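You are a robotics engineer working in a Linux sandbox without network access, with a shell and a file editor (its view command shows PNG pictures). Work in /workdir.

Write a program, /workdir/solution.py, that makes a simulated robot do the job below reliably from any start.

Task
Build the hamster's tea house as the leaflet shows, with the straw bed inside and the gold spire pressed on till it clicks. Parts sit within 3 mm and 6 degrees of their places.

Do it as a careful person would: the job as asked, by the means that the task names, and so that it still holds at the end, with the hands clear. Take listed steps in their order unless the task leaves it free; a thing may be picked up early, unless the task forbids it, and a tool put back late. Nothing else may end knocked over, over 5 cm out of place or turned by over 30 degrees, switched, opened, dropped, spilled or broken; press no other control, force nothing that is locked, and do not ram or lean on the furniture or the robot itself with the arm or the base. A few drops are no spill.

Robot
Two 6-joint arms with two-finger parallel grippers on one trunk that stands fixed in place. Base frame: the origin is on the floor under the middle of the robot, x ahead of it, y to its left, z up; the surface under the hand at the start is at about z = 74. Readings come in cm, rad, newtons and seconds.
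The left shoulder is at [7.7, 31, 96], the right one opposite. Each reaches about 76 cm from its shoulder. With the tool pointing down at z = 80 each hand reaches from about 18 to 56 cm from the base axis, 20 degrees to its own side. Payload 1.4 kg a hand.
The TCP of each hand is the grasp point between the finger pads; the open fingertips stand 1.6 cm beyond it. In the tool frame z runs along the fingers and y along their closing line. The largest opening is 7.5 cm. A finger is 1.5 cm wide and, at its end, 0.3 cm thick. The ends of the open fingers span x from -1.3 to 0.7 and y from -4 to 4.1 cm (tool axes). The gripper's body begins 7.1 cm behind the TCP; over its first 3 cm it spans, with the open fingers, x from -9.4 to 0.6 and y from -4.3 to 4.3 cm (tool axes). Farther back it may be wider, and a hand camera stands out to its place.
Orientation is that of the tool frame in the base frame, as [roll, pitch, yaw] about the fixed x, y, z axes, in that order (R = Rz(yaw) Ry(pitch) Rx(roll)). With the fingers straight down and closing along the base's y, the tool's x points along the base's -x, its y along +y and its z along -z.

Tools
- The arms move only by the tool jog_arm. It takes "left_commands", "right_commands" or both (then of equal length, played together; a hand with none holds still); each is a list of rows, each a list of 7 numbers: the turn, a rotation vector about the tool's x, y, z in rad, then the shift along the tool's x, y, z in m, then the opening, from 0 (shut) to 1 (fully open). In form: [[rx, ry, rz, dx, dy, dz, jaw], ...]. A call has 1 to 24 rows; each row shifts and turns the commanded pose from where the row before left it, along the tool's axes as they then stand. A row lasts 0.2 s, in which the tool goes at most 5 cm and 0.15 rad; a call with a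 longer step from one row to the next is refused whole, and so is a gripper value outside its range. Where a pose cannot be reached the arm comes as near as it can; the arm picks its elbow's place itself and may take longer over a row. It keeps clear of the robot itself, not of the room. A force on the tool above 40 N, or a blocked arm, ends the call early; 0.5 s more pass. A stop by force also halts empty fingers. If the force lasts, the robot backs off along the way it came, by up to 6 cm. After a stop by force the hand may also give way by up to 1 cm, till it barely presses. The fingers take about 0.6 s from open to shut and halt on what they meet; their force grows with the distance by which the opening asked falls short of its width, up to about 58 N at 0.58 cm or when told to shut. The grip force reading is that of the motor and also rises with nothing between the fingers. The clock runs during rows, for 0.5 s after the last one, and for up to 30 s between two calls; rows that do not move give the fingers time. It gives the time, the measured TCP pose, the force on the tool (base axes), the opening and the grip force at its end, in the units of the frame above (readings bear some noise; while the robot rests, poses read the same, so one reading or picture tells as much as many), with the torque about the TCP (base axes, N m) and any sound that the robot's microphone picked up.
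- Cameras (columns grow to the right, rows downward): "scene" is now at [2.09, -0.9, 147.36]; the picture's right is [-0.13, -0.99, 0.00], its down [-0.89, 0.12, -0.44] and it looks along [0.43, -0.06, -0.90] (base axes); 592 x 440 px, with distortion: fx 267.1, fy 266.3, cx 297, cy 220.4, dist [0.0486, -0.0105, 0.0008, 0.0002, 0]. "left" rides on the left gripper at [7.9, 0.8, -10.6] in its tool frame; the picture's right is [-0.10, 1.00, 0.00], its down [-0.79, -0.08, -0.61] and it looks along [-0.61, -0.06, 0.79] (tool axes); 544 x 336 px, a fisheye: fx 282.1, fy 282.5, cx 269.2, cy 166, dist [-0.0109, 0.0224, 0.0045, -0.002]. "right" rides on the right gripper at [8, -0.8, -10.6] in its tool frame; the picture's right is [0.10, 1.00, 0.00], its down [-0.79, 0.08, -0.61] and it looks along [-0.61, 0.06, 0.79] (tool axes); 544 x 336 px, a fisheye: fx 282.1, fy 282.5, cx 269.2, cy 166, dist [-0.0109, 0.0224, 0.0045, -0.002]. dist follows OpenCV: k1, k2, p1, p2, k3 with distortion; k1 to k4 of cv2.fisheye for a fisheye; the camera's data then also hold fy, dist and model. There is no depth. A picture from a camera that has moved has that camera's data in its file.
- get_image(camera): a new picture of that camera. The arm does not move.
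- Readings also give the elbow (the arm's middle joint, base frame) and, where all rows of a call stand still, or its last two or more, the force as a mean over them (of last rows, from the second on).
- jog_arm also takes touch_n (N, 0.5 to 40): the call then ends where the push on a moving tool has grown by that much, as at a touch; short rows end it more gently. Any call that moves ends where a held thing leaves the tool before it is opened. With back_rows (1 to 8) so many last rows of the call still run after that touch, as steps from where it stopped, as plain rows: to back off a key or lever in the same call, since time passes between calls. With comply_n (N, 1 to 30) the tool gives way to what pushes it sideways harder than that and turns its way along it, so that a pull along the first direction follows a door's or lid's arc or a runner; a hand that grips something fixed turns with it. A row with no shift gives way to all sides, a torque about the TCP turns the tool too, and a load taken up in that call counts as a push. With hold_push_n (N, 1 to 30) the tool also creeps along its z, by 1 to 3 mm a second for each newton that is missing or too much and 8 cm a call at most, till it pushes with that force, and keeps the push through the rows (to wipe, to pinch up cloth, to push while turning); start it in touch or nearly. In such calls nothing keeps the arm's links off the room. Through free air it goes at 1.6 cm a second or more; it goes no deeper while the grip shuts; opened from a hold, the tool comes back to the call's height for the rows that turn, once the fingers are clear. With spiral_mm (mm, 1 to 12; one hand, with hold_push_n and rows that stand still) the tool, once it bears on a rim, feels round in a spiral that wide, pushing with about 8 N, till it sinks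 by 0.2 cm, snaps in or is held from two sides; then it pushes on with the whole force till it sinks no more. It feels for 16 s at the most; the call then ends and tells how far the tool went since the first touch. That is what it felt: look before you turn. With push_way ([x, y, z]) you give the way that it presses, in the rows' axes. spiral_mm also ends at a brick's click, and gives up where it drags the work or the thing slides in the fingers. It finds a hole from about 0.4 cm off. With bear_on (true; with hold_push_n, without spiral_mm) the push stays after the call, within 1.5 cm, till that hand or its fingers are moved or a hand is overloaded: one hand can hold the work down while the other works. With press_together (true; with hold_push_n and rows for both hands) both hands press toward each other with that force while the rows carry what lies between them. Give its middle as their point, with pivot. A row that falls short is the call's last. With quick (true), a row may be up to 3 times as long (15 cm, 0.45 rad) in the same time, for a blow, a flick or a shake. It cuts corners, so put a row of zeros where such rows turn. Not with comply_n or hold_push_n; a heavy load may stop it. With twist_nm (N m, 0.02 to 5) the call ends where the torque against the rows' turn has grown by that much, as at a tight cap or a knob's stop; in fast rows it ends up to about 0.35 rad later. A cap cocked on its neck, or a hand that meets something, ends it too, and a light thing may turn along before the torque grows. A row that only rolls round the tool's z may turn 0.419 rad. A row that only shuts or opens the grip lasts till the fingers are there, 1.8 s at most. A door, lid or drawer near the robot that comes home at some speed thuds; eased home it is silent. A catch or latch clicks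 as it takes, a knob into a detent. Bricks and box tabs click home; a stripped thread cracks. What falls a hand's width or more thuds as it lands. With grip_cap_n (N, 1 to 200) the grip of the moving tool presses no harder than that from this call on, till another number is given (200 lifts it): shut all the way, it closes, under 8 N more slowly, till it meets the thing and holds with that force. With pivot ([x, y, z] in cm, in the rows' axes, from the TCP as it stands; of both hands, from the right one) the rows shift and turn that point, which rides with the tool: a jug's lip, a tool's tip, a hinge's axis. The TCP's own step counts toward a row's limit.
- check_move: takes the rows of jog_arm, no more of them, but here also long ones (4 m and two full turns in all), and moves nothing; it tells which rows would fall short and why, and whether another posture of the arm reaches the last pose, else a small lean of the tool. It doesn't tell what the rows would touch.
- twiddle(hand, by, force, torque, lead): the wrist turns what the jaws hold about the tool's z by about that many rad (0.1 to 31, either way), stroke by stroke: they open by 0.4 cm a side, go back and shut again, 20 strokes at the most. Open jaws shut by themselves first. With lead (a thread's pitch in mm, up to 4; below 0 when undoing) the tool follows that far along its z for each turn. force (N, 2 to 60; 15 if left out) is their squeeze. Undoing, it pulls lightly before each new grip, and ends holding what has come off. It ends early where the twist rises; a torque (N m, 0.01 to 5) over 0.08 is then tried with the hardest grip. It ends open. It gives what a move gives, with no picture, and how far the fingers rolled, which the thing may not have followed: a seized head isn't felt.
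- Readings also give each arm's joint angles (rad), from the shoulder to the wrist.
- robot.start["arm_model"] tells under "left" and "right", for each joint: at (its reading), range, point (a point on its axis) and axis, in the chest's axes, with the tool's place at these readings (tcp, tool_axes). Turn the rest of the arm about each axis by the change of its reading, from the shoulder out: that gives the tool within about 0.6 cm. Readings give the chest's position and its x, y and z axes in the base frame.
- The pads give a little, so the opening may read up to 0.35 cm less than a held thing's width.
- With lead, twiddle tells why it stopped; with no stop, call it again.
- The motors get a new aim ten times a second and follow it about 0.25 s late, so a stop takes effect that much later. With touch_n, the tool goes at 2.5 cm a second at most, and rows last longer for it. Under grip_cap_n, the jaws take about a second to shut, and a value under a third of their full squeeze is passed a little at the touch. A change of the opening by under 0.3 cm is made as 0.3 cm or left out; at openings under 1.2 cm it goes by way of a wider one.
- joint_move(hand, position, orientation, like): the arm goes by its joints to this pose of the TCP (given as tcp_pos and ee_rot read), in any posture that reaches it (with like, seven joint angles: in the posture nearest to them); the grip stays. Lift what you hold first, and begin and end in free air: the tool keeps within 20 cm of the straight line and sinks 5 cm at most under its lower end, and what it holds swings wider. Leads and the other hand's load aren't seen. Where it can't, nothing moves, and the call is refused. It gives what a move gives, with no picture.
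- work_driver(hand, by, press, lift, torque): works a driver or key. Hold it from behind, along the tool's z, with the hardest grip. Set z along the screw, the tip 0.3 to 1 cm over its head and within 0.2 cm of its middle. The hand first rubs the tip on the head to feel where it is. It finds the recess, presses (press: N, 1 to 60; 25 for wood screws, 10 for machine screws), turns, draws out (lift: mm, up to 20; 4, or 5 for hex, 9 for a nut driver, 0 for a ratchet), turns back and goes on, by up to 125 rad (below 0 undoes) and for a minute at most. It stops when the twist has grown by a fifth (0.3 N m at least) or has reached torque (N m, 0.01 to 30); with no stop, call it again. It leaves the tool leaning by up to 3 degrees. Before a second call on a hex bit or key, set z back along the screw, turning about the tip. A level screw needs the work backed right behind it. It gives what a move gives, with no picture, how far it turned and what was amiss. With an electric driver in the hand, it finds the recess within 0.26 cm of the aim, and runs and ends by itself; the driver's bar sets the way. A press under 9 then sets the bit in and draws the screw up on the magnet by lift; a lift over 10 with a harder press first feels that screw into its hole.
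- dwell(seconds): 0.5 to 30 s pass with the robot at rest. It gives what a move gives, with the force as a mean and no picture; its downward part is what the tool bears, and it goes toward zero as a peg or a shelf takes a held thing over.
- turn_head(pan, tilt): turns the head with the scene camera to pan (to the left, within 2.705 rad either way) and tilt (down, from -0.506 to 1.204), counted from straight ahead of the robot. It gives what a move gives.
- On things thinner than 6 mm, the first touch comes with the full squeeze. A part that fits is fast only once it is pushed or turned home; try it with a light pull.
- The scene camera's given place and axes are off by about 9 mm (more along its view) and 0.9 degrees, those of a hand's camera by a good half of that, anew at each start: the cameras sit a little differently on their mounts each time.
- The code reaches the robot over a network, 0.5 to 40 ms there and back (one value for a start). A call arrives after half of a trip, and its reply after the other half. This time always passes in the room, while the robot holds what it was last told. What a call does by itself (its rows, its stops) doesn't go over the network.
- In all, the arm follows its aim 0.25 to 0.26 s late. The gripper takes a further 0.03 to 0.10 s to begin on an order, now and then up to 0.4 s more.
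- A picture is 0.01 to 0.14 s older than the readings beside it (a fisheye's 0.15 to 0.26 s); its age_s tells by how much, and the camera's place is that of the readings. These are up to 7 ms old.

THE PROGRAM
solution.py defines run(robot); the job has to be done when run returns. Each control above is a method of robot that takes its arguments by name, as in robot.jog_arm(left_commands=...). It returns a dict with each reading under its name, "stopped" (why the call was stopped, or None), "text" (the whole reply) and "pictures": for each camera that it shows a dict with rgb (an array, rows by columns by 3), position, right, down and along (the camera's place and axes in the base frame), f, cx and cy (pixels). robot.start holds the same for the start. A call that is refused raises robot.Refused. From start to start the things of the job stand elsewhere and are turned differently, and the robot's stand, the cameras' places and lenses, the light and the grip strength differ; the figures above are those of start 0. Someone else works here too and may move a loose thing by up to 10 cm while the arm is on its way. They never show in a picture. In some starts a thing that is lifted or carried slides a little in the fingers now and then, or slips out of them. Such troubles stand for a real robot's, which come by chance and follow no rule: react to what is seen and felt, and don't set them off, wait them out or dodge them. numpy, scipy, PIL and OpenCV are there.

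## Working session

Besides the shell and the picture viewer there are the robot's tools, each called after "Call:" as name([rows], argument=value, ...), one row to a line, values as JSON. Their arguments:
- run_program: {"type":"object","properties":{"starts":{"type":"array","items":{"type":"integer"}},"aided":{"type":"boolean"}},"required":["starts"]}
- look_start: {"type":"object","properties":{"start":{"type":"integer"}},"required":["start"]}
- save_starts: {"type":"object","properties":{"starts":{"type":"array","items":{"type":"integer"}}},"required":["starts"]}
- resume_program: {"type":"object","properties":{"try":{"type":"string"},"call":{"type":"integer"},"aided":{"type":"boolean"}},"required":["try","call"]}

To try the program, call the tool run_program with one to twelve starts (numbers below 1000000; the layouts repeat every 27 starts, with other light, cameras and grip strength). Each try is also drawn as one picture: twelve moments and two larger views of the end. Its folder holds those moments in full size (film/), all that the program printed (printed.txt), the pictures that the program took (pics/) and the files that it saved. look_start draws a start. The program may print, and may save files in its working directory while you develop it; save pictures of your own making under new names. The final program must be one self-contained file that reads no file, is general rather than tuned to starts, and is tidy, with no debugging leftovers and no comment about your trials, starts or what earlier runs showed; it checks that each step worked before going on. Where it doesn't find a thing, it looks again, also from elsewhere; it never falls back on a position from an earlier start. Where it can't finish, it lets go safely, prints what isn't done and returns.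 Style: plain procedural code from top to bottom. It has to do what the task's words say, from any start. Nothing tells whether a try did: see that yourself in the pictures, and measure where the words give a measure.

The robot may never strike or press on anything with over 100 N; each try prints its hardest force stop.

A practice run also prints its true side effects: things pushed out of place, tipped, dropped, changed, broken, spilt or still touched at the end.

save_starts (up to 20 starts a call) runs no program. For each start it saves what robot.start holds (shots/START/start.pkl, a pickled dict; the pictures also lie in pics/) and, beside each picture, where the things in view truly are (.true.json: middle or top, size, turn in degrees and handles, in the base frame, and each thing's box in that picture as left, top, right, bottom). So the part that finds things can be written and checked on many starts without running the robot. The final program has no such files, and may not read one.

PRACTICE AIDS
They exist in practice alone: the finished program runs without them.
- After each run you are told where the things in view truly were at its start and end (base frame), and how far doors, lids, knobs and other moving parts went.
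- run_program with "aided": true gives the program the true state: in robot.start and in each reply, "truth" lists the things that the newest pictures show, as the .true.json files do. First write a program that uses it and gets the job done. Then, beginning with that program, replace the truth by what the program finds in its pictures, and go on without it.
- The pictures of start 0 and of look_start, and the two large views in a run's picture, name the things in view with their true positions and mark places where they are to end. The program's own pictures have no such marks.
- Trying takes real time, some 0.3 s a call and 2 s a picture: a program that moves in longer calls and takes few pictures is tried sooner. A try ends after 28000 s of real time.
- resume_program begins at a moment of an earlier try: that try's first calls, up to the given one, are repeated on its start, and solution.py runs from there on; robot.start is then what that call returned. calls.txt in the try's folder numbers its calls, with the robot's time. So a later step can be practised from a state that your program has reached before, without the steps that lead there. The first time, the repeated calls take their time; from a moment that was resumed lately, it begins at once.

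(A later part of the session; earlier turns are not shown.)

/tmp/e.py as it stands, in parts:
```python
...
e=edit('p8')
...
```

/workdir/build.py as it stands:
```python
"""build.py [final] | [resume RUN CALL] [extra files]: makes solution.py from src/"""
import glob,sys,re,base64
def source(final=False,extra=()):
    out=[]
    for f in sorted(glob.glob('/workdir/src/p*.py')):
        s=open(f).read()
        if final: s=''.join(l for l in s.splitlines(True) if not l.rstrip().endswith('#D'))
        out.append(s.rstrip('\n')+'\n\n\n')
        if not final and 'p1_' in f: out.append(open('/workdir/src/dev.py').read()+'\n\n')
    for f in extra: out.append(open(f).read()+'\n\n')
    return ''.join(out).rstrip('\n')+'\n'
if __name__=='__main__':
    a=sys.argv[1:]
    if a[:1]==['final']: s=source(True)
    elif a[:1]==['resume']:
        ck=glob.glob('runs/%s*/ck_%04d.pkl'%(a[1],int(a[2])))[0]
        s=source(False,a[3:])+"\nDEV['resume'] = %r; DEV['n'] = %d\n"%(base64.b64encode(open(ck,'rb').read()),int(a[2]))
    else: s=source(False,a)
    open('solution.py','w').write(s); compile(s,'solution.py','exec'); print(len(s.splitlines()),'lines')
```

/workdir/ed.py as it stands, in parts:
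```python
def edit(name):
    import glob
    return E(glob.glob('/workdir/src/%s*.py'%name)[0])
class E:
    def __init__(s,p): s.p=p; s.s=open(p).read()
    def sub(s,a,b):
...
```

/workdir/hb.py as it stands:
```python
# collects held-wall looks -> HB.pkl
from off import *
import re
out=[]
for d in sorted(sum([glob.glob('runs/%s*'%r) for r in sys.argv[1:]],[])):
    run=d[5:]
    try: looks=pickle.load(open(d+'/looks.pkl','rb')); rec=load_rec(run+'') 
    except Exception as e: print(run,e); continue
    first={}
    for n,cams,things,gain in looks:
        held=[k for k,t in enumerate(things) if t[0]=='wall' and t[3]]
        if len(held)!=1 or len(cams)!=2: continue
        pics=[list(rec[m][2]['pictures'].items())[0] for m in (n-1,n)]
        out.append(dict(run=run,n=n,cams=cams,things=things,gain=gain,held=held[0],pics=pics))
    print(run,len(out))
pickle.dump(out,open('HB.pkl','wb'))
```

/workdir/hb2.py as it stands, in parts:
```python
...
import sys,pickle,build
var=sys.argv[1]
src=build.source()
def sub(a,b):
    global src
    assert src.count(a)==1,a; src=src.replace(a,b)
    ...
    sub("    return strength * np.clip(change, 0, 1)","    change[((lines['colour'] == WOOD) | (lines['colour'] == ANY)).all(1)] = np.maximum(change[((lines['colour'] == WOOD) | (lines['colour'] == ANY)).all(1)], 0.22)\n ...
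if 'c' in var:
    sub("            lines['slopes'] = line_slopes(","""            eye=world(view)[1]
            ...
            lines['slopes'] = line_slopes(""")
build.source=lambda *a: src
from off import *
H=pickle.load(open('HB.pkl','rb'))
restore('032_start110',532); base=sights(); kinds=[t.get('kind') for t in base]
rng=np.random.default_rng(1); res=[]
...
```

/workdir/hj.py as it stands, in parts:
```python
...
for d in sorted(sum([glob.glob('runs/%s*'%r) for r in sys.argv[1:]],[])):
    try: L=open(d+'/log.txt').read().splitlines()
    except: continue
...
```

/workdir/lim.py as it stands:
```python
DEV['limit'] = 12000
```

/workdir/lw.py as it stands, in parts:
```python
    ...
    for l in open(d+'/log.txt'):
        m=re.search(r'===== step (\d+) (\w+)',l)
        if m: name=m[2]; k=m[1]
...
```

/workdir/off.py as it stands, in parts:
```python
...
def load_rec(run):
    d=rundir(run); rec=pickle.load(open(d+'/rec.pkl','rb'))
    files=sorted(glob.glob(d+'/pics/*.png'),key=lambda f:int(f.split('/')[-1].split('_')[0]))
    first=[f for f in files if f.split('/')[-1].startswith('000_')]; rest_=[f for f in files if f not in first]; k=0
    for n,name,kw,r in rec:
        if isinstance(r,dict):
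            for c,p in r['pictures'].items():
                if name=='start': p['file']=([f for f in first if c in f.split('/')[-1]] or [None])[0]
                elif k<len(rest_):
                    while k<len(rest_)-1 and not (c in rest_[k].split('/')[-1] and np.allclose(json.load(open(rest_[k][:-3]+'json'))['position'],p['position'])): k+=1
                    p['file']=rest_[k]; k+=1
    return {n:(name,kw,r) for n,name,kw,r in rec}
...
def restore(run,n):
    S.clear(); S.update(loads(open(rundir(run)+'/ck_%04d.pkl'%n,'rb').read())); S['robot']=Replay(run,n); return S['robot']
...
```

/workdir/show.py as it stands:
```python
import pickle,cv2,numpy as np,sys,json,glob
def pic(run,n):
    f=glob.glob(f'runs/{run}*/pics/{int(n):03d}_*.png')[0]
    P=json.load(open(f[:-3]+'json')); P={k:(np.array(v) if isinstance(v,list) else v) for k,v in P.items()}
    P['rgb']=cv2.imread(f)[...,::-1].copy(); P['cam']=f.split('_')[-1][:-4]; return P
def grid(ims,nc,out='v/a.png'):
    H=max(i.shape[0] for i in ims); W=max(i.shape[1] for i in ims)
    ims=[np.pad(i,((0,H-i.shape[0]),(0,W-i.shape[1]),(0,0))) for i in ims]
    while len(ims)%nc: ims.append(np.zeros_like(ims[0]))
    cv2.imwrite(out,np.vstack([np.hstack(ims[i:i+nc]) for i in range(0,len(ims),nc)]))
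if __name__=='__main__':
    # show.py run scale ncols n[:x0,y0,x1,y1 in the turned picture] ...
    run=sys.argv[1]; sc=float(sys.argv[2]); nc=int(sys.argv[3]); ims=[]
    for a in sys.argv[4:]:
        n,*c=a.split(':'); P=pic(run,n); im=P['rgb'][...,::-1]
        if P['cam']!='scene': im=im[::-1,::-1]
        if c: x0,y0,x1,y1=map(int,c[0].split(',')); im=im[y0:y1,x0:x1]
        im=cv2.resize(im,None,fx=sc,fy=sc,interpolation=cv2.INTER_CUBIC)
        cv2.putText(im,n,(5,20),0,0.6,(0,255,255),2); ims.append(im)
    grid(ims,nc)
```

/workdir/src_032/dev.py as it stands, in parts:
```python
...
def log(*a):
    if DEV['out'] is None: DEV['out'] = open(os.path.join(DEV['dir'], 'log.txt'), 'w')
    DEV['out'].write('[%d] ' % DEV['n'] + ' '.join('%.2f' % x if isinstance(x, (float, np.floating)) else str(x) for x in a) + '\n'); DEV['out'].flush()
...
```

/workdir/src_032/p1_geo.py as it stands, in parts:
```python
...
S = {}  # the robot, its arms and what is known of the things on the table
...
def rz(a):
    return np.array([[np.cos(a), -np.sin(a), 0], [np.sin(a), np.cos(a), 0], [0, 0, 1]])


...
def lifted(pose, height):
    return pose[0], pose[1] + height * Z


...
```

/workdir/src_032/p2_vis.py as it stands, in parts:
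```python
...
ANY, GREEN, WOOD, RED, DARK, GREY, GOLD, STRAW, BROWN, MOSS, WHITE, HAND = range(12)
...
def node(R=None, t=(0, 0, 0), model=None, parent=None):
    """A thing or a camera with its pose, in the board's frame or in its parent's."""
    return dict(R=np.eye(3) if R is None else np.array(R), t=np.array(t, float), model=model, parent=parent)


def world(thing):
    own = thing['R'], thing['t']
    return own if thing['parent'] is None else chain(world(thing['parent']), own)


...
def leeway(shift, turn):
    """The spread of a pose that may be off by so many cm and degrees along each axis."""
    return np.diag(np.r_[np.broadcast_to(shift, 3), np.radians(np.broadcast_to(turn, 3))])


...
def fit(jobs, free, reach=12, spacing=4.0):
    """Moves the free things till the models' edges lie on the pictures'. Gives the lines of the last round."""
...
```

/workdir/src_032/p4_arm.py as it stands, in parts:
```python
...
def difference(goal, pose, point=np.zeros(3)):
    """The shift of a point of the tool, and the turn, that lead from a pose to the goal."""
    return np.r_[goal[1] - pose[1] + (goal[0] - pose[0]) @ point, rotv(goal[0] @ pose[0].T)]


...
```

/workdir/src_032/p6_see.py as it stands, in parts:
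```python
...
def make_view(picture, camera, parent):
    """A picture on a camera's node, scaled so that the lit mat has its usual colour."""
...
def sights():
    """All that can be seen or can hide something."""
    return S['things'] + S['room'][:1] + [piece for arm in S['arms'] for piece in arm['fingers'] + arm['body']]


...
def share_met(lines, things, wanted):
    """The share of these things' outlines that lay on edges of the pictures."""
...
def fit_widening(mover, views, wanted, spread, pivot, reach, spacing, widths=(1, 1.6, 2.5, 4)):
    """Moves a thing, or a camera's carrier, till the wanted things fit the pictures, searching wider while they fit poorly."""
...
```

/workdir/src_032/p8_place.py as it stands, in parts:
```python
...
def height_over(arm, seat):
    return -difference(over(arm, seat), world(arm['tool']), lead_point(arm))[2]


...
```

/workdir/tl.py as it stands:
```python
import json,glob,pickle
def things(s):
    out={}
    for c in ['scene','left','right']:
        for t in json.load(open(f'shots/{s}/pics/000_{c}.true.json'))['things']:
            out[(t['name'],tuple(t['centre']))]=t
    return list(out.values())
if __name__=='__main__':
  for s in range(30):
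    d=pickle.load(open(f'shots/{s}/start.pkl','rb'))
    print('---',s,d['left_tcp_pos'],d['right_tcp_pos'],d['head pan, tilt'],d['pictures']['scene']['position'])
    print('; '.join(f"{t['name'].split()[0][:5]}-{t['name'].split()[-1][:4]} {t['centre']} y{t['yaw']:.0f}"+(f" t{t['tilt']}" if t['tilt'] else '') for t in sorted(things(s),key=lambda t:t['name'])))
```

View /workdir/v/a.png

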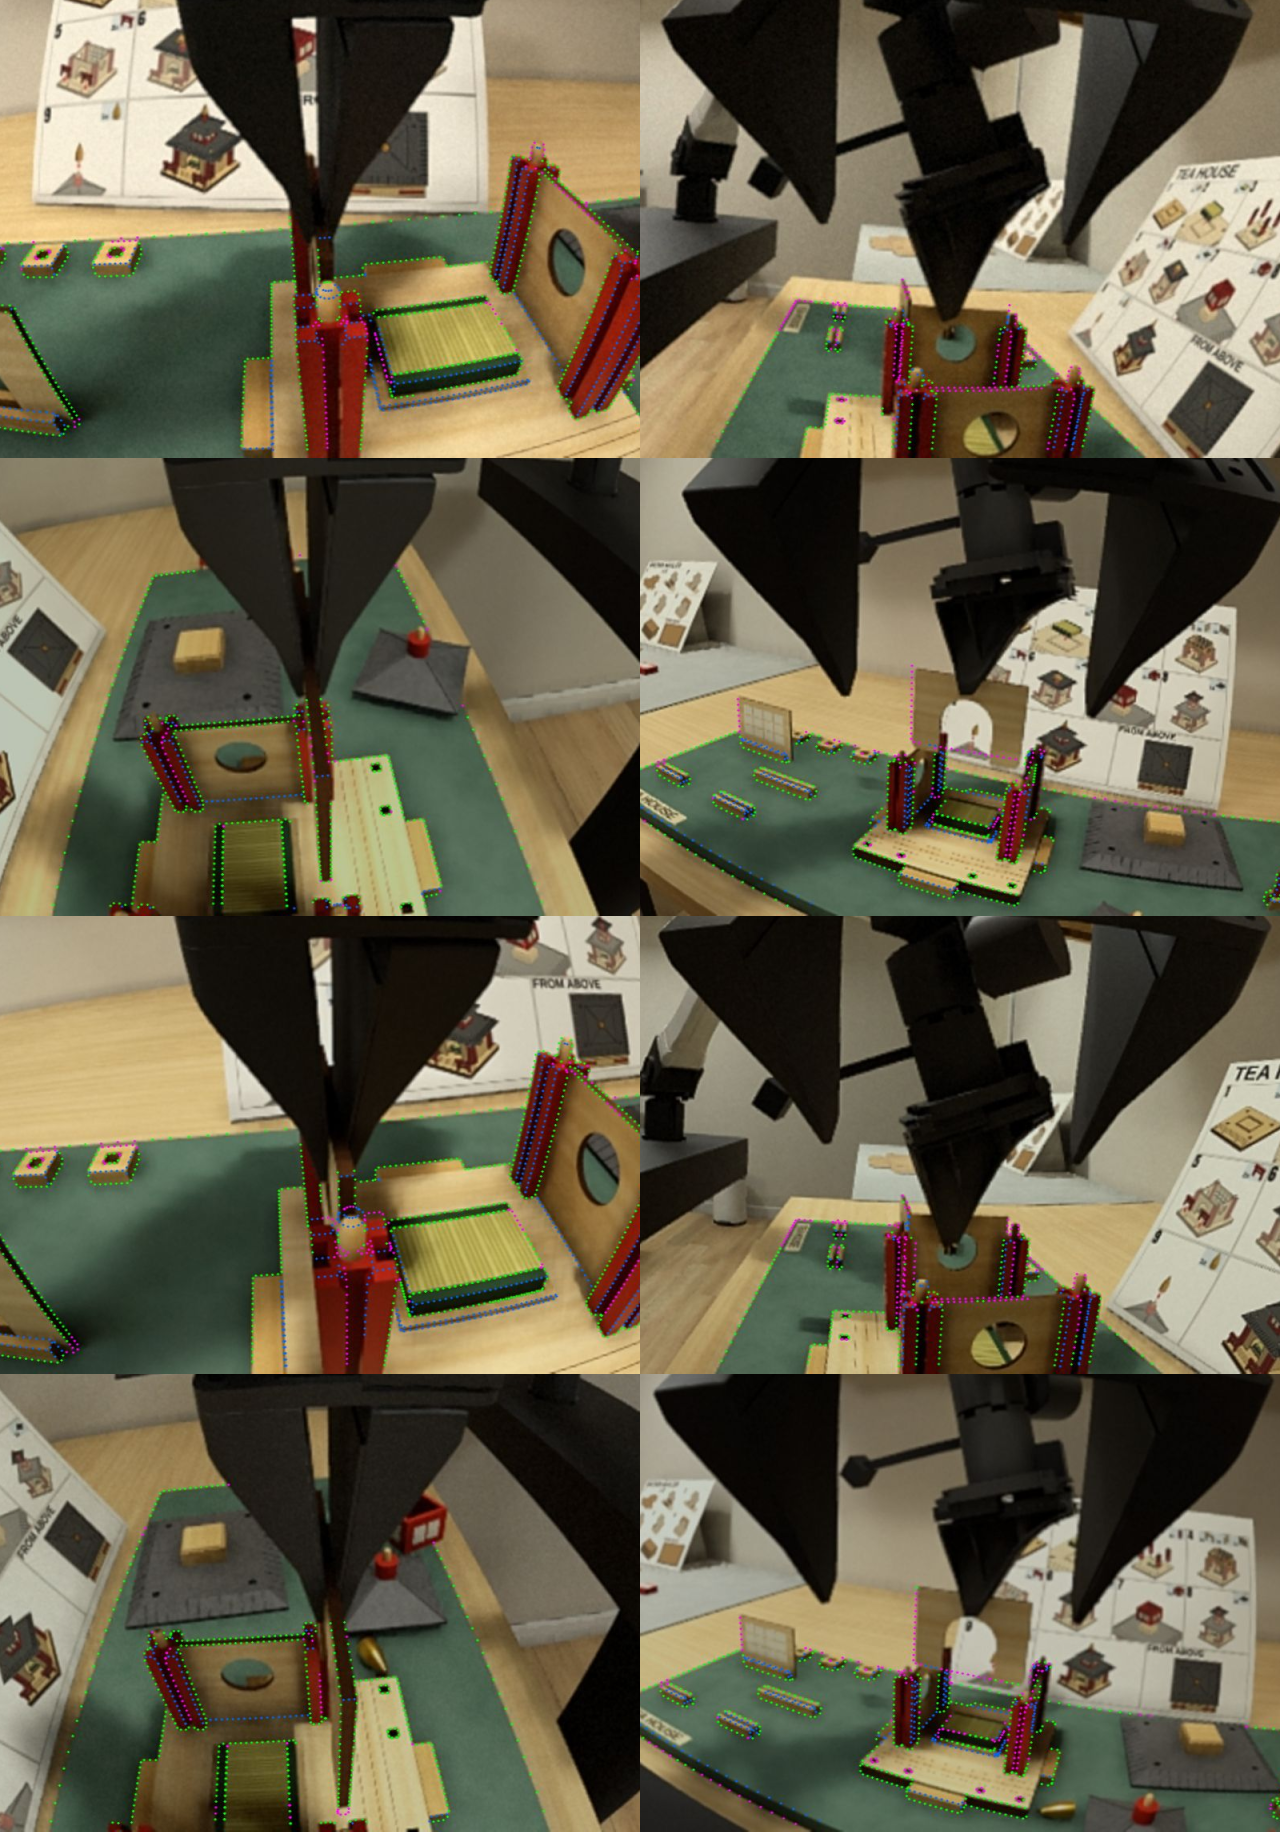

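```bash
cd /workdir; python3 - <<'E'
s=open('hb2.py').read()
s=s.replace("if 'c' in var:","""for key,val in (('d',0.3),('e',0.5)):
  if key in var:
    sub("    return strength * np.clip(change, 0, 1)","    w=(np.sort(lines['colour']) == (ANY, WOOD)).all(1); change[w] = np.maximum(change[w], %f)\\n    return strength * np.clip(change, 0, 1)"%val)
if 'c' in var:""")
open('hb2.py','w').write(s)
E
time (python3 hb2.py ad 1 > v/o.txt &  python3 hb2.py ae 1 > v/a.txt; wait); cat v/o.txt v/a.txt; python3 - <<'E'
import pickle,numpy as np
R={v:pickle.load(open(f'/workdir/v/hb_{v}.pkl','rb')) for v in ('o','abc','ad','ae')}
for i,r in enumerate(R['ad']):
    if r[4]>0.17 or R['ae'][i][4]>0.17: print(r[:3],*[np.round([R[v][i][k] for k in (3,4,14)],2) for v in R])
E
```

```text
ad 7 246 share [0.41 0.66 0.84] met 118.0 still [0.03 0.07 0.14] perturbed [0.1  0.18 0.33 1.08] bad 0.12 in seat [0.05 0.12] [0.06 0.16]
ad 8 193 share [0.57 0.77 0.85] met 114.0 still [0.04 0.11 0.6 ] perturbed [0.12 0.21 0.29 1.01] bad 0.1 in seat [0.06 0.09] [0.06 0.18]
ad 9 181 share [0.23 0.44 0.78] met 86.0 still [0.01 0.04 0.13] perturbed [0.06 0.18 0.39 1.12] bad 0.17 in seat [0.04 0.09] [0.07 0.18]
ad 10 192 share [0.39 0.72 0.89] met 119.5 still [0.   0.03 0.79] perturbed [0.04 0.09 0.55 1.16] bad 0.15 in seat [0.04 0.08] [0.1  0.18]
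ae 7 246 share [0.42 0.67 0.86] met 121.0 still [0.03 0.07 0.15] perturbed [0.09 0.16 0.28 1.07] bad 0.1 in seat [0.05 0.12] [0.06 0.17]
ae 8 193 share [0.57 0.77 0.85] met 115.0 still [0.04 0.11 0.6 ] perturbed [0.12 0.21 0.3  0.92] bad 0.1 in seat [0.06 0.09] [0.06 0.18]
ae 9 181 share [0.38 0.5  0.79] met 103.0 still [0.01 0.05 0.13] perturbed [0.05 0.15 0.3  0.98] bad 0.1 in seat [0.04 0.09] [0.07 0.18]
ae 10 192 share [0.4  0.74 0.9 ] met 121.0 still [0.01 0.03 0.79] perturbed [0.04 0.09 0.49 1.05] bad 0.13 in seat [0.04 0.08] [0.1  0.18]
['028_start78', 491, 10] [0.5  0.02 0.05] [0.4  0.79 0.63] [0.4  0.79 0.65] [0.4  0.79 0.65]
['029_start16', 480, 8] [0.54 0.01  nan] [0.85 0.6   nan] [0.85 0.6   nan] [0.87 0.6   nan]
['029_start16', 493, 8] [0.67 0.03  nan] [0.82 0.67  nan] [0.64 0.19  nan] [0.64 0.18  nan]
['029_start17', 561, 8] [0.83 0.24  nan] [0.88 0.22  nan] [0.89 0.21  nan] [0.89 0.21  nan]
['029_start25', 496, 8] [0.62 0.02  nan] [0.88 0.2   nan] [0.88 0.2   nan] [0.89 0.2   nan]
['029_start25', 500, 8] [0.61 0.05  nan] [0.88 0.22  nan] [0.88 0.22  nan] [0.87 0.22  nan]
['029_start25', 505, 8] [0.78 0.05  nan] [0.77 0.29  nan] [0.92 0.27  nan] [0.93 0.27  nan]
['029_start25', 511, 8] [0.65 0.02  nan] [0.83 0.25  nan] [0.82 0.26  nan] [0.83 0.26  nan]
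['031_start20', 598, 10] [0.33 0.01 0.29] [0.37 0.15 0.41] [0.39 0.15 0.41] [0.51 0.37 0.21]
['032_start120', 529, 8] [0.66 0.01  nan] [0.82 0.19  nan] [0.83 0.19  nan] [0.83 0.19  nan]
real	4m26.265s
user	8m47.042s
sys	0m0.976s
```

```bash
cd /workdir; cat > hs.py <<'E'
# benchmark of the seat check for walls: hs.py variant
import sys,pickle,build,re
var=sys.argv[1]
exec(open('hb2.py').read().split("build.source=")[0].split("var=sys.argv[1]")[1])
build.source=lambda *a: src
from off import *
restore('032_start110',532); base=sights(); res=[]
for d in sorted(sum([glob.glob('runs/%s*'%r) for r in ('029','031','032')],[])):
    run=d[5:]; L=open(d+'/log.txt').read(); looks={l[0]:l for l in pickle.load(open(d+'/looks.pkl','rb'))}; rec=load_rec(run)
    for n in sorted({int(x) for x in re.findall(r'^\[(\d+)\]   stuck at',L,re.M)}):
        _,cams,rt,gain=looks[n]; S['gain']=dict(gain)
        things=[node(R,t,b['model']) for (_,R,t,_),b in zip(rt,base)]
        fit_widening.__globals__['sights']=lambda: things
        hs=[float(x) for x in re.findall(r'^\[%d\]   stuck at (\S+)'%n,L,re.M)]
        step=int(re.findall(r'===== step (\d+)',L[:L.index('[%d]   stuck at'%n)])[-1])
        k={5:9,6:10,7:8,8:7}[step]; part=things[k]
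        R=rz(np.round(np.arctan2(part['R'][1,0],part['R'][0,0])/np.pi*2)*np.pi/2); home=(R,np.array({5:(1.5,-5.4,1.2),6:(1.5,5.4,1.2),7:(-2.7,0,1.2),8:(5.7,0,1.2)}[step]))
        views=[]
        for m,cam in zip(range(n-len(cams)+1,n+1),cams):
            c,p=list(rec[m][2]['pictures'].items())[0]
            v=make_view(dict(p,rgb=cv2.imread(p['file'])[...,::-1].copy()),c,None); v['R'],v['t']=cam; views.append(v)
        part['R'],part['t']=home
        fit_widening(part,views,[part],leeway(0.1,1.2),home[1],12,3,(1,2.5))
        lines=fit([(v,things,[part]) for v in views],[part],4,3.5); share=share_met(lines,things,[part]); e=difference(home,world(part))
        st=[]
        for h in hs:
            part['R'],part['t']=lifted(home,h); st.append(fit_widening(part,views,[part],leeway(0.12,1.2),part['t'],6,3,(1,)))
        res.append((run,n,step,round(share,2),round(max(st),2),round(hs[int(np.argmax(st))],1),round(np.linalg.norm(e[:3]),2),round(np.degrees(np.linalg.norm(e[3:])),1)))
A=np.array([r[3:] for r in res]); print(var,len(res),'share',np.percentile(A[:,0],[0,3,10,50]).round(2),'stuck',np.percentile(A[:,1],[50,90,100]).round(2),'miss',np.percentile(A[:,3],[50,90,98,100]).round(2))
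for r in res:
    if r[3]<0.45 or r[4]>max(r[3]+0.03,0.55) or r[6]>0.2: print('  ',*r)
E
time (python3 hs.py o > v/o.txt &  python3 hs.py ae > v/a.txt; wait); cat v/o.txt v/a.txt; python3 hb2.py ae 032_start110 | tail -22;  python3 hb2.py ae 028_start83 | tail -28
```

```text
o 148 share [0.   0.31 0.44 0.76] stuck [0.73 0.83 0.89] miss [0.02 0.05 0.11 0.24]
   029_start14 657 8 0.29 0.3 1.6 0.1 2.1
   029_start16 591 8 0.42 0.51 1.6 0.12 2.1
   029_start26 726 8 0.44 0.47 2.9 0.06 0.6
   029_start90 535 5 0.61 0.66 0.4 0.03 0.3
   031_start105 484 7 0.61 0.68 0.8 0.02 0.2
   031_start129 674 8 0.35 0.49 0.9 0.02 0.1
   031_start129 678 8 0.13 0.33 0.9 0.02 0.1
   031_start141 468 5 0.44 0.44 0.4 0.04 0.2
   031_start16 619 8 0.43 0.33 0.8 0.13 2.3
   031_start54 411 6 0.42 0.5 1.2 0.02 0.1
   031_start54 415 6 0.35 0.36 0.4 0.02 0.1
   031_start73 731 8 0.35 0.38 0.8 0.02 0.3
   032_start110 831 8 0.11 0.13 3.7 0.24 3.0
   032_start110 837 8 0.0 0.11 4.5 0.0 0.0
   032_start110 842 8 0.0 0.38 4.5 0.0 0.0
   032_start111 621 8 0.4 0.45 0.4 0.02 0.4
   032_start113 540 8 0.78 0.82 0.8 0.02 0.5
   032_start119 538 8 0.44 0.42 1.0 0.11 1.9
   032_start122 533 8 0.43 0.44 0.4 0.0 0.3
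ae 148 share [0.   0.45 0.58 0.76] stuck [0.72 0.83 0.9 ] miss [0.04 0.07 0.28 0.79]
   029_start14 657 8 0.57 0.37 0.4 0.27 2.3
   029_start16 515 7 0.64 0.83 0.4 0.02 0.1
   029_start23 673 7 0.73 0.79 0.4 0.05 0.5
   029_start25 536 7 0.68 0.75 0.4 0.03 0.3
   029_start62 577 7 0.59 0.72 0.4 0.11 0.4
   029_start90 535 5 0.72 0.76 0.4 0.03 0.3
   031_start129 674 8 0.45 0.5 0.9 0.4 0.7
   031_start129 678 8 0.35 0.4 0.9 0.36 3.3
   031_start16 544 7 0.73 0.79 0.4 0.04 0.1
   031_start54 349 5 0.65 0.71 0.8 0.01 0.1
   031_start87 552 5 0.68 0.72 0.4 0.02 0.4
   032_start110 831 8 0.15 0.22 3.3 0.26 3.3
   032_start110 837 8 0.0 0.12 4.5 0.0 0.0
   032_start110 842 8 0.19 0.37 4.1 0.79 9.4
   032_start111 561 7 0.67 0.85 0.4 0.04 0.3
   032_start115 398 6 0.78 0.82 0.4 0.07 0.3
   032_start121 414 5 0.76 0.81 0.4 0.05 0.6
   032_start129 507 7 0.76 0.8 0.8 0.05 0.4
631 [  0.76   0.09   0.09   0.29 105.     0.76   0.13   0.12   1.1  110.  ]
646 [  0.7    0.09   0.09   0.08  94.     0.76   0.3    0.28   2.77 105.  ]
651 [  0.73   0.08   0.08   0.23  99.     0.78   0.32   0.3    2.07 110.  ]
659 [  0.82   0.06   0.05   0.23 104.     0.78   0.2    0.2    1.78  97.  ]
664 [  0.88   0.1    0.1    0.28 120.     0.82   0.17   0.15   0.45 114.  ]
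674 [  0.76   0.08   0.07   0.11 106.     0.76   0.2    0.08   0.82 106.  ]
687 [  0.73   0.08   0.07   0.19 102.     0.76   0.17   0.15   2.54 105.  ]
699 [ 0.68  0.07  0.05  0.29 93.    0.69  0.16  0.15  0.89 93.  ]
732 [  0.8    0.09   0.05   0.19 103.     0.72   0.37   0.13   1.1   91.  ]
737 [  0.81   0.03   0.02   0.59 115.     0.81   0.05   0.04   0.69 117.  ]
744 [  0.81   0.05   0.04   0.37 113.     0.73   0.07   0.04   1.2  102.  ]
749 [  0.71   0.05   0.05   0.55 100.     0.71   0.11   0.1    0.96  96.  ]
777 [ 0.79  0.08  0.05  0.14 95.    0.7   0.19  0.18  1.97 96.  ]
782 [  0.78   0.05   0.02   0.8  111.     0.59   0.28   0.26   3.62  78.  ]
789 [  0.8    0.04   0.03   0.62 113.     0.8    0.09   0.09   1.29 111.  ]
793 [  0.78   0.06   0.04   0.48 111.     0.82   0.15   0.1    0.91 121.  ]
803 [  0.75   0.06   0.02   0.58 106.     0.72   0.07   0.07   0.86  99.  ]
825 [  0.73   0.06   0.04   0.27  97.     0.82   0.15   0.08   0.7  112.  ]
ae 7 24 share [0.62 0.7  0.75] met 101.0 still [0.06 0.09 0.1 ] perturbed [0.16 0.2  0.32 0.37] bad 0.12 in seat [nan nan] [nan nan]
ae 8 5 share [0.86 0.87 0.9 ] met 145.0 still [0.16 0.18 0.18] perturbed [0.18 0.22 0.23 0.24] bad 0.0 in seat [0.07 0.07] [0.21 0.21]
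ae 9 5 share [0.63 0.75 0.93] met 127.0 still [0.01 0.02 0.02] perturbed [0.04 0.05 0.38 0.6 ] bad 0.2 in seat [0.08 0.08] [0.11 0.11]
ae 10 4 share [0.87 0.88 0.91] met 135.0 still [0.02 0.02 0.02] perturbed [0.06 0.11 0.14 0.17] bad 0.0 in seat [0.01 0.01] [0.25 0.25]
742 [ 0.62  0.24  0.22  1.8  43.    0.53  0.29  0.28  2.32 41.  ]
755 [ 0.64  0.33  0.28  2.62 42.    0.63  0.52  0.45  4.03 39.  ]
783 [ 0.65  0.13  0.13  0.05 88.    0.65  0.18  0.14  2.13 83.  ]
789 [ 0.58  0.19  0.18  0.43 80.    0.6   0.54  0.29  1.03 95.  ]
793 [  0.69   0.58   0.35   1.7  100.     0.71   0.51   0.32   2.51  99.  ]
801 [  0.73   0.21   0.2    1.93 101.     0.84   0.58   0.51   5.39 117.  ]
807 [  0.73   0.26   0.25   2.34  99.     0.72   0.3    0.3    3.1  101.  ]
812 [  0.75   0.31   0.26   2.34 104.     0.77   0.53   0.42   4.98 107.  ]
823 [  0.77   0.22   0.21   2.05 101.     0.67   0.25   0.22   1.99 101.  ]
828 [  0.79   0.65   0.34   1.36 104.     0.76   0.57   0.31   2.09  97.  ]
833 [ 0.63  0.14  0.14  0.36 73.    0.67  0.24  0.16  0.36 88.  ]
842 [ 0.64  0.16  0.15  0.44 84.    0.59  0.17  0.13  0.83 80.  ]
852 [ 0.64  0.16  0.16  0.38 77.    0.73  0.33  0.19  1.04 98.  ]
857 [  0.74   0.63   0.31   1.6  107.     0.7    0.84   0.21   2.92  96.  ]
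865 [  0.65   0.18   0.18   0.27  92.     0.79   0.73   0.25   1.25 114.  ]
881 [ 0.67  0.47  0.11  1.05 88.    0.66  0.51  0.11  0.67 86.  ]
886 [  0.77   0.84   0.14   2.09 114.     0.8    0.84   0.18   2.57 115.  ]
896 [  0.74   0.66   0.28   1.22 108.     0.75   0.74   0.36   2.74 103.  ]
902 [  0.71   0.61   0.37   2.17 100.     0.67   0.57   0.38   3.83  94.  ]
906 [  0.65   0.1    0.09   0.41  84.     0.81   0.77   0.24   2.15 108.  ]
915 [  0.8    0.64   0.32   1.62 110.     0.61   0.49   0.08   1.4   84.  ]
922 [ 0.71  0.43  0.17  0.46 93.    0.69  0.43  0.14  0.51 91.  ]
929 [  0.79   0.7    0.27   1.48 114.     0.63   0.18   0.16   1.01  71.  ]
941 [ 0.38  0.11  0.11  0.33 35.    0.62  0.94  0.39  2.22 72.  ]
ae 7 40 share [0.38 0.59 0.64] met 75.0 still [0.22 0.64 0.84] perturbed [0.33 0.55 0.77 0.94] bad 0.57 in seat [0.01 0.01] [0.13 0.13]
ae 8 4 share [0.72 0.75 0.86] met 134.5 still [0.19 0.23 0.24] perturbed [0.27 0.32 0.37 0.4 ] bad 0.25 in seat [0.06 0.06] [0.2 0.2]
ae 9 6 share [0.72 0.83 0.94] met 134.5 still [0.01 0.02 0.03] perturbed [0.03 0.04 0.31 0.58] bad 0.17 in seat [0.08 0.08] [0.1 0.1]
ae 10 6 share [0.8  0.81 0.89] met 129.5 still [0.01 0.02 0.03] perturbed [0.04 0.04 0.57 1.09] bad 0.17 in seat [0.04 0.04] [0.15 0.15]
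real	1m10.002s
user	2m13.118s
sys	0m1.197s
numpy/lib/_nanfunctions_impl.py:1406: RuntimeWarning: All-NaN slice encountered
  return _nanquantile_unchecked(
```

```bash
cd /workdir; python3 - <<'E'
from off import *
ims=[]
for run,n in (('029_start16',515),('032_start111',561),('028_start83',828),('028_start83',886)):
    for j in (0,1):
        im=cv2.imread(f'runs/{run}/o_{n:04d}_{j}.jpg'); im=cv2.resize(im[150:,200:900],None,fx=0.9,fy=0.9,interpolation=cv2.INTER_AREA); cv2.putText(im,f'{run} {n}',(5,20),0,0.7,(0,255,255),2); ims.append(im)
grid(ims,2)
E
```

```text
(no output)
```

View /workdir/v/a.png

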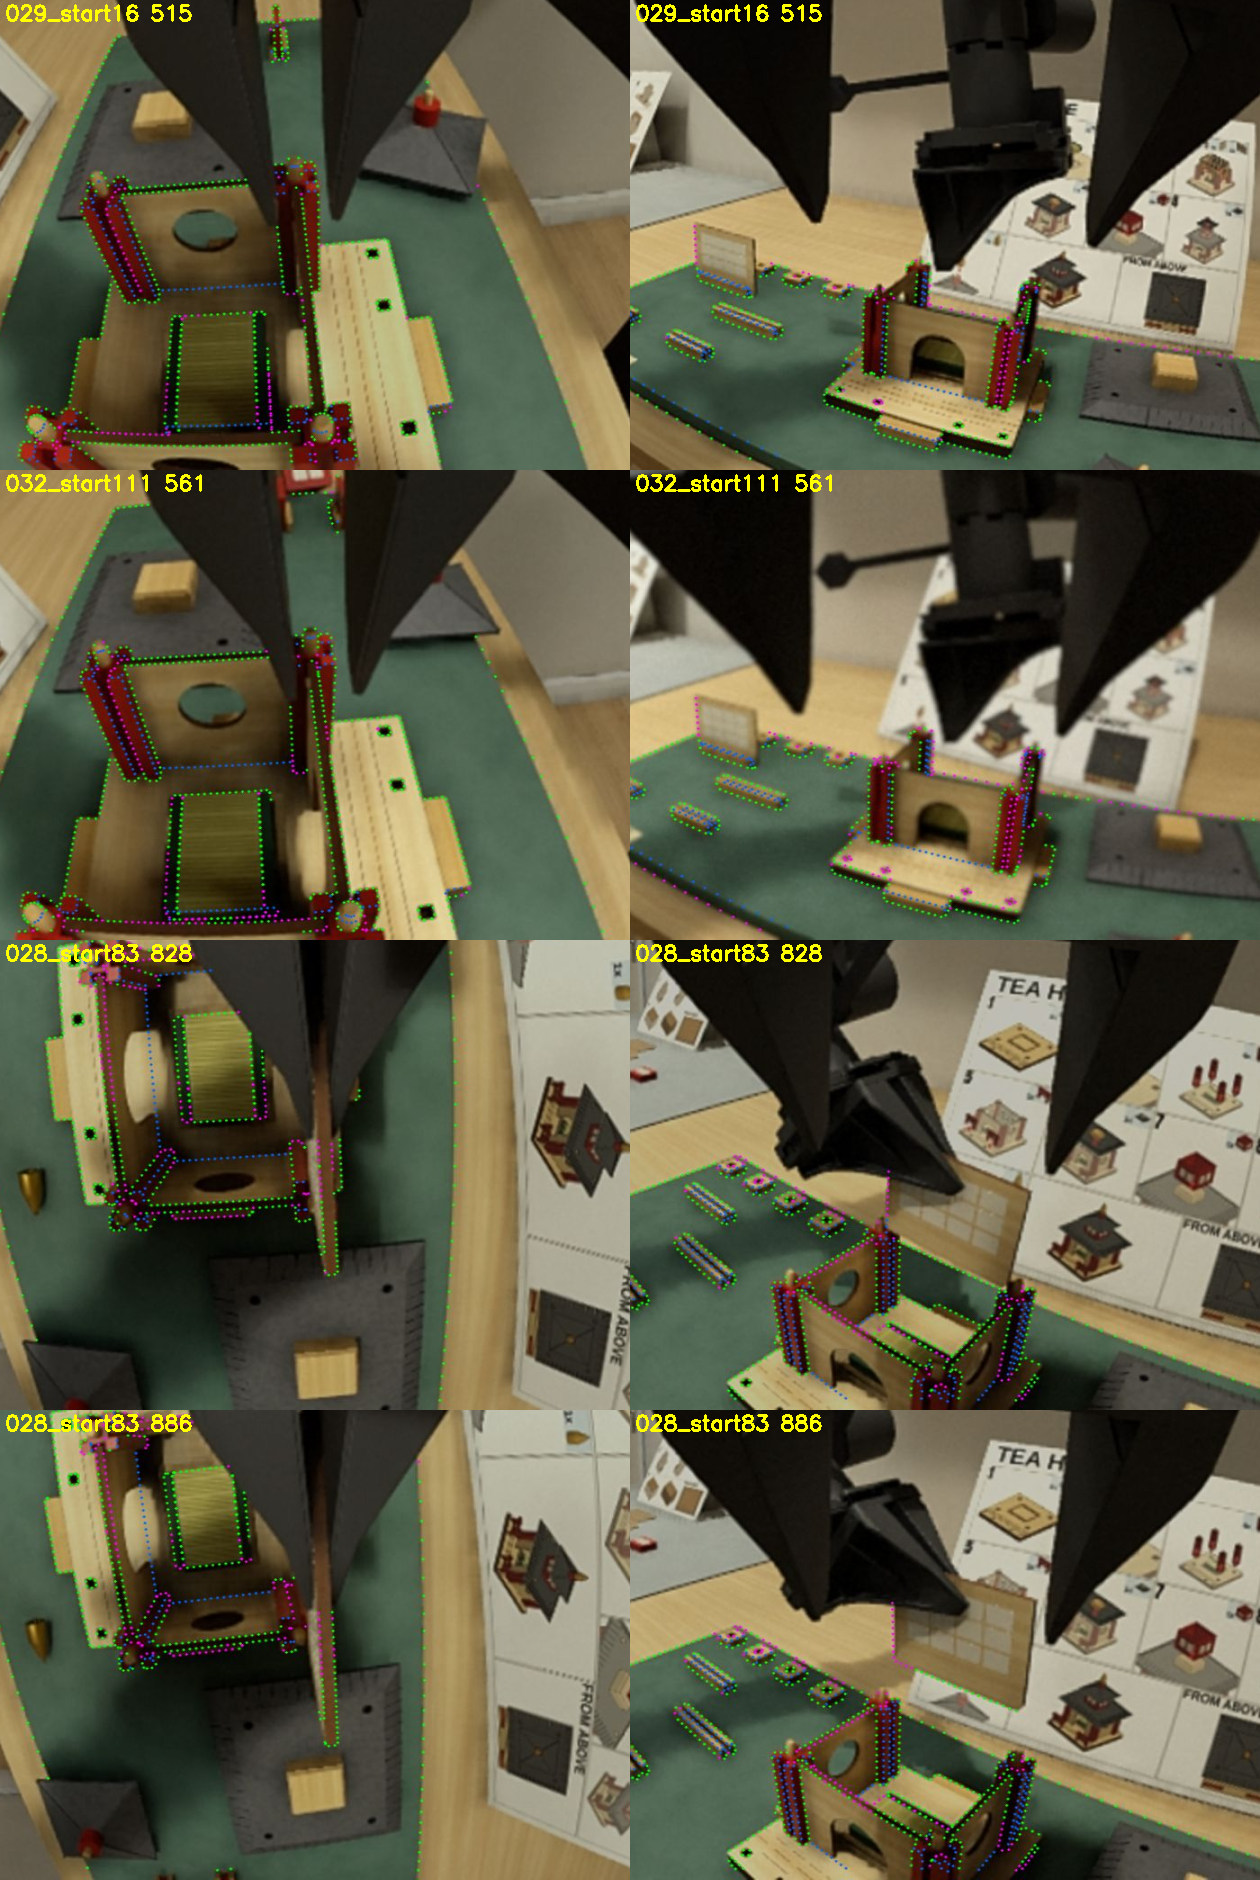

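```bash
cd /workdir; python3 - <<'E'
from ed import edit
e=edit('p2')
e.sub("""    keep = own.any(1) & (far""","""    held = np.array([thing['parent'] is not None for thing in things])[lines['number']]
    colour[:, :2] = np.where(held[:, None] & (colour[:, :2] == BROWN), colour[:, 2:4], colour[:, :2])  # a wall's thin rim
    keep = own.any(1) & (far""")
e.sub("""    lines['colour'] = colour[:, :2]
""","""    lines['colour'] = colour[:, :2]
    lines['faint'] = held & (np.sort(colour[:, :2]) == (ANY, WOOD)).all(1)  # wood that may be seen against the table's
""")
e.sub("""    return strength * np.clip(change, 0, 1) *""","""    return strength * np.clip(change, 0.5 * lines['faint'][:, None], 1) *""")
e=edit('p8')
e.sub('''    """Pushes the held part straight down, harder and harder, till it clicks or the fingers slide down it."""''','''    """Pushes the held part straight down, harder and harder, till it clicks or more gives way than the arm's own play."""''')
e.sub("height_over(arm, seat) < -0.5 - 0.012 * force","height_over(arm, seat) < -0.7 - 0.04 * force")
E
sed -e "s/t\[0\]=='wall' and t\[3\]/t[0] in ('post','wide roof','pointed roof','railing','wall') and t[3]/" -e "s/HB.pkl/HB2.pkl/" hb.py > hb3.py; python3 hb3.py 032 | tail -1
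python3 - <<'E'
s=open('/workdir/hb2.py').read()
s=s.replace("HB.pkl","HB2.pkl").replace("src=build.source()","import glob\nsrc=build.source() if var=='n' else ''.join(open(f).read()+'\\n\\n'+(open('src/dev.py').read() if 'p1_' in f else '') for f in sorted(glob.glob('src_032/p*.py')))")
open('/workdir/hb4.py','w').write(s)
E
time (python3 hb4.py o 1 > v/o.txt 2>/dev/null &  python3 hb4.py n 1 > v/a.txt 2>/dev/null; wait); paste -d'\n' v/o.txt v/a.txt
```

```text
032_start78 606
o 3 48 share [0.48 0.5  0.59] met 98.0 still [0.   0.   0.01] perturbed [0.02 0.04 0.08 0.58] bad 0.04 in seat [nan nan] [nan nan]
n 3 48 share [0.55 0.57 0.65] met 108.0 still [0.01 0.01 0.02] perturbed [0.02 0.03 0.06 0.58] bad 0.02 in seat [nan nan] [nan nan]
o 4 38 share [0.41 0.49 0.58] met 91.0 still [0.   0.01 0.03] perturbed [0.03 0.03 0.15 0.59] bad 0.03 in seat [nan nan] [nan nan]
n 4 38 share [0.5  0.52 0.64] met 98.5 still [0.   0.01 0.03] perturbed [0.02 0.04 0.14 0.59] bad 0.03 in seat [nan nan] [nan nan]
o 5 34 share [0.45 0.49 0.53] met 87.0 still [0.   0.01 0.01] perturbed [0.03 0.1  0.16 0.7 ] bad 0.09 in seat [nan nan] [nan nan]
n 5 34 share [0.51 0.56 0.6 ] met 98.0 still [0.01 0.02 0.02] perturbed [0.03 0.04 0.11 0.7 ] bad 0.03 in seat [nan nan] [nan nan]
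o 6 47 share [0.47 0.5  0.56] met 86.0 still [0.   0.01 0.05] perturbed [0.03 0.05 0.12 0.24] bad 0.0 in seat [nan nan] [nan nan]
n 6 47 share [0.5  0.54 0.6 ] met 89.0 still [0.   0.01 0.06] perturbed [0.03 0.05 0.18 1.22] bad 0.02 in seat [nan nan] [nan nan]
o 7 60 share [0.25 0.52 0.77] met 67.5 still [0.01 0.03 0.05] perturbed [0.14 0.32 0.61 1.81] bad 0.27 in seat [0.07 0.13] [0.07 0.17]
n 7 60 share [0.42 0.74 0.87] met 125.0 still [0.03 0.07 0.15] perturbed [0.1  0.18 0.28 1.25] bad 0.08 in seat [0.07 0.13] [0.07 0.16]
o 8 52 share [0.66 0.69 0.79] met 67.5 still [0.01 0.02 0.05] perturbed [0.19 0.38 0.48 0.86] bad 0.38 in seat [0.03 0.08] [0.08 0.12]
n 8 52 share [0.78 0.8  0.87] met 119.0 still [0.05 0.11 0.19] perturbed [0.1  0.18 0.35 0.51] bad 0.12 in seat [0.03 0.07] [0.05 0.1 ]
o 9 52 share [0.2  0.36 0.67] met 77.0 still [0.   0.02 0.05] perturbed [0.08 0.32 0.52 1.87] bad 0.27 in seat [0.06 0.1 ] [0.1  0.18]
n 9 52 share [0.38 0.49 0.82] met 110.0 still [0.01 0.05 0.07] perturbed [0.06 0.14 0.35 0.99] bad 0.13 in seat [0.06 0.1 ] [0.1  0.17]
o 10 52 share [0.25 0.63 0.73] met 97.5 still [0.   0.01 0.03] perturbed [0.05 0.16 0.51 1.35] bad 0.19 in seat [0.05 0.1 ] [0.07 0.19]
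n 10 52 share [0.5  0.72 0.9 ] met 122.5 still [0.01 0.03 0.08] perturbed [0.04 0.1  0.41 1.09] bad 0.15 in seat [0.05 0.1 ] [0.06 0.19]
o 11 41 share [0.68 0.73 0.84] met 43.0 still [0.01 0.03 0.06] perturbed [0.08 0.13 0.18 0.43] bad 0.05 in seat [nan nan] [nan nan]
n 11 41 share [0.68 0.73 0.84] met 43.0 still [0.01 0.03 0.06] perturbed [0.08 0.13 0.18 0.43] bad 0.05 in seat [nan nan] [nan nan]
o 12 52 share [0.62 0.71 0.84] met 41.0 still [0.01 0.05 0.07] perturbed [0.12 0.19 0.25 0.49] bad 0.1 in seat [nan nan] [nan nan]
n 12 52 share [0.62 0.71 0.84] met 41.0 still [0.01 0.05 0.07] perturbed [0.12 0.19 0.25 0.49] bad 0.1 in seat [nan nan] [nan nan]
o 13 39 share [0.67 0.73 0.78] met 285.0 still [0. 0. 0.] perturbed [0.   0.01 0.01 0.01] bad 0.0 in seat [nan nan] [nan nan]
n 13 39 share [0.71 0.74 0.81] met 290.0 still [0.   0.   0.01] perturbed [0.   0.01 0.01 0.02] bad 0.0 in seat [nan nan] [nan nan]
o 15 38 share [0.39 0.51 0.62] met 104.0 still [0.   0.   0.01] perturbed [0.02 0.03 0.06 0.11] bad 0.0 in seat [nan nan] [nan nan]
n 15 38 share [0.44 0.55 0.66] met 108.0 still [0.   0.01 0.01] perturbed [0.01 0.03 0.05 0.12] bad 0.0 in seat [nan nan] [nan nan]
real	5m45.067s
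user	11m11.905s
sys	0m1.694s
```

```bash
cd /workdir; cp -r src src_033; python3 build.py lim.py
```

```text
2255 lines
```

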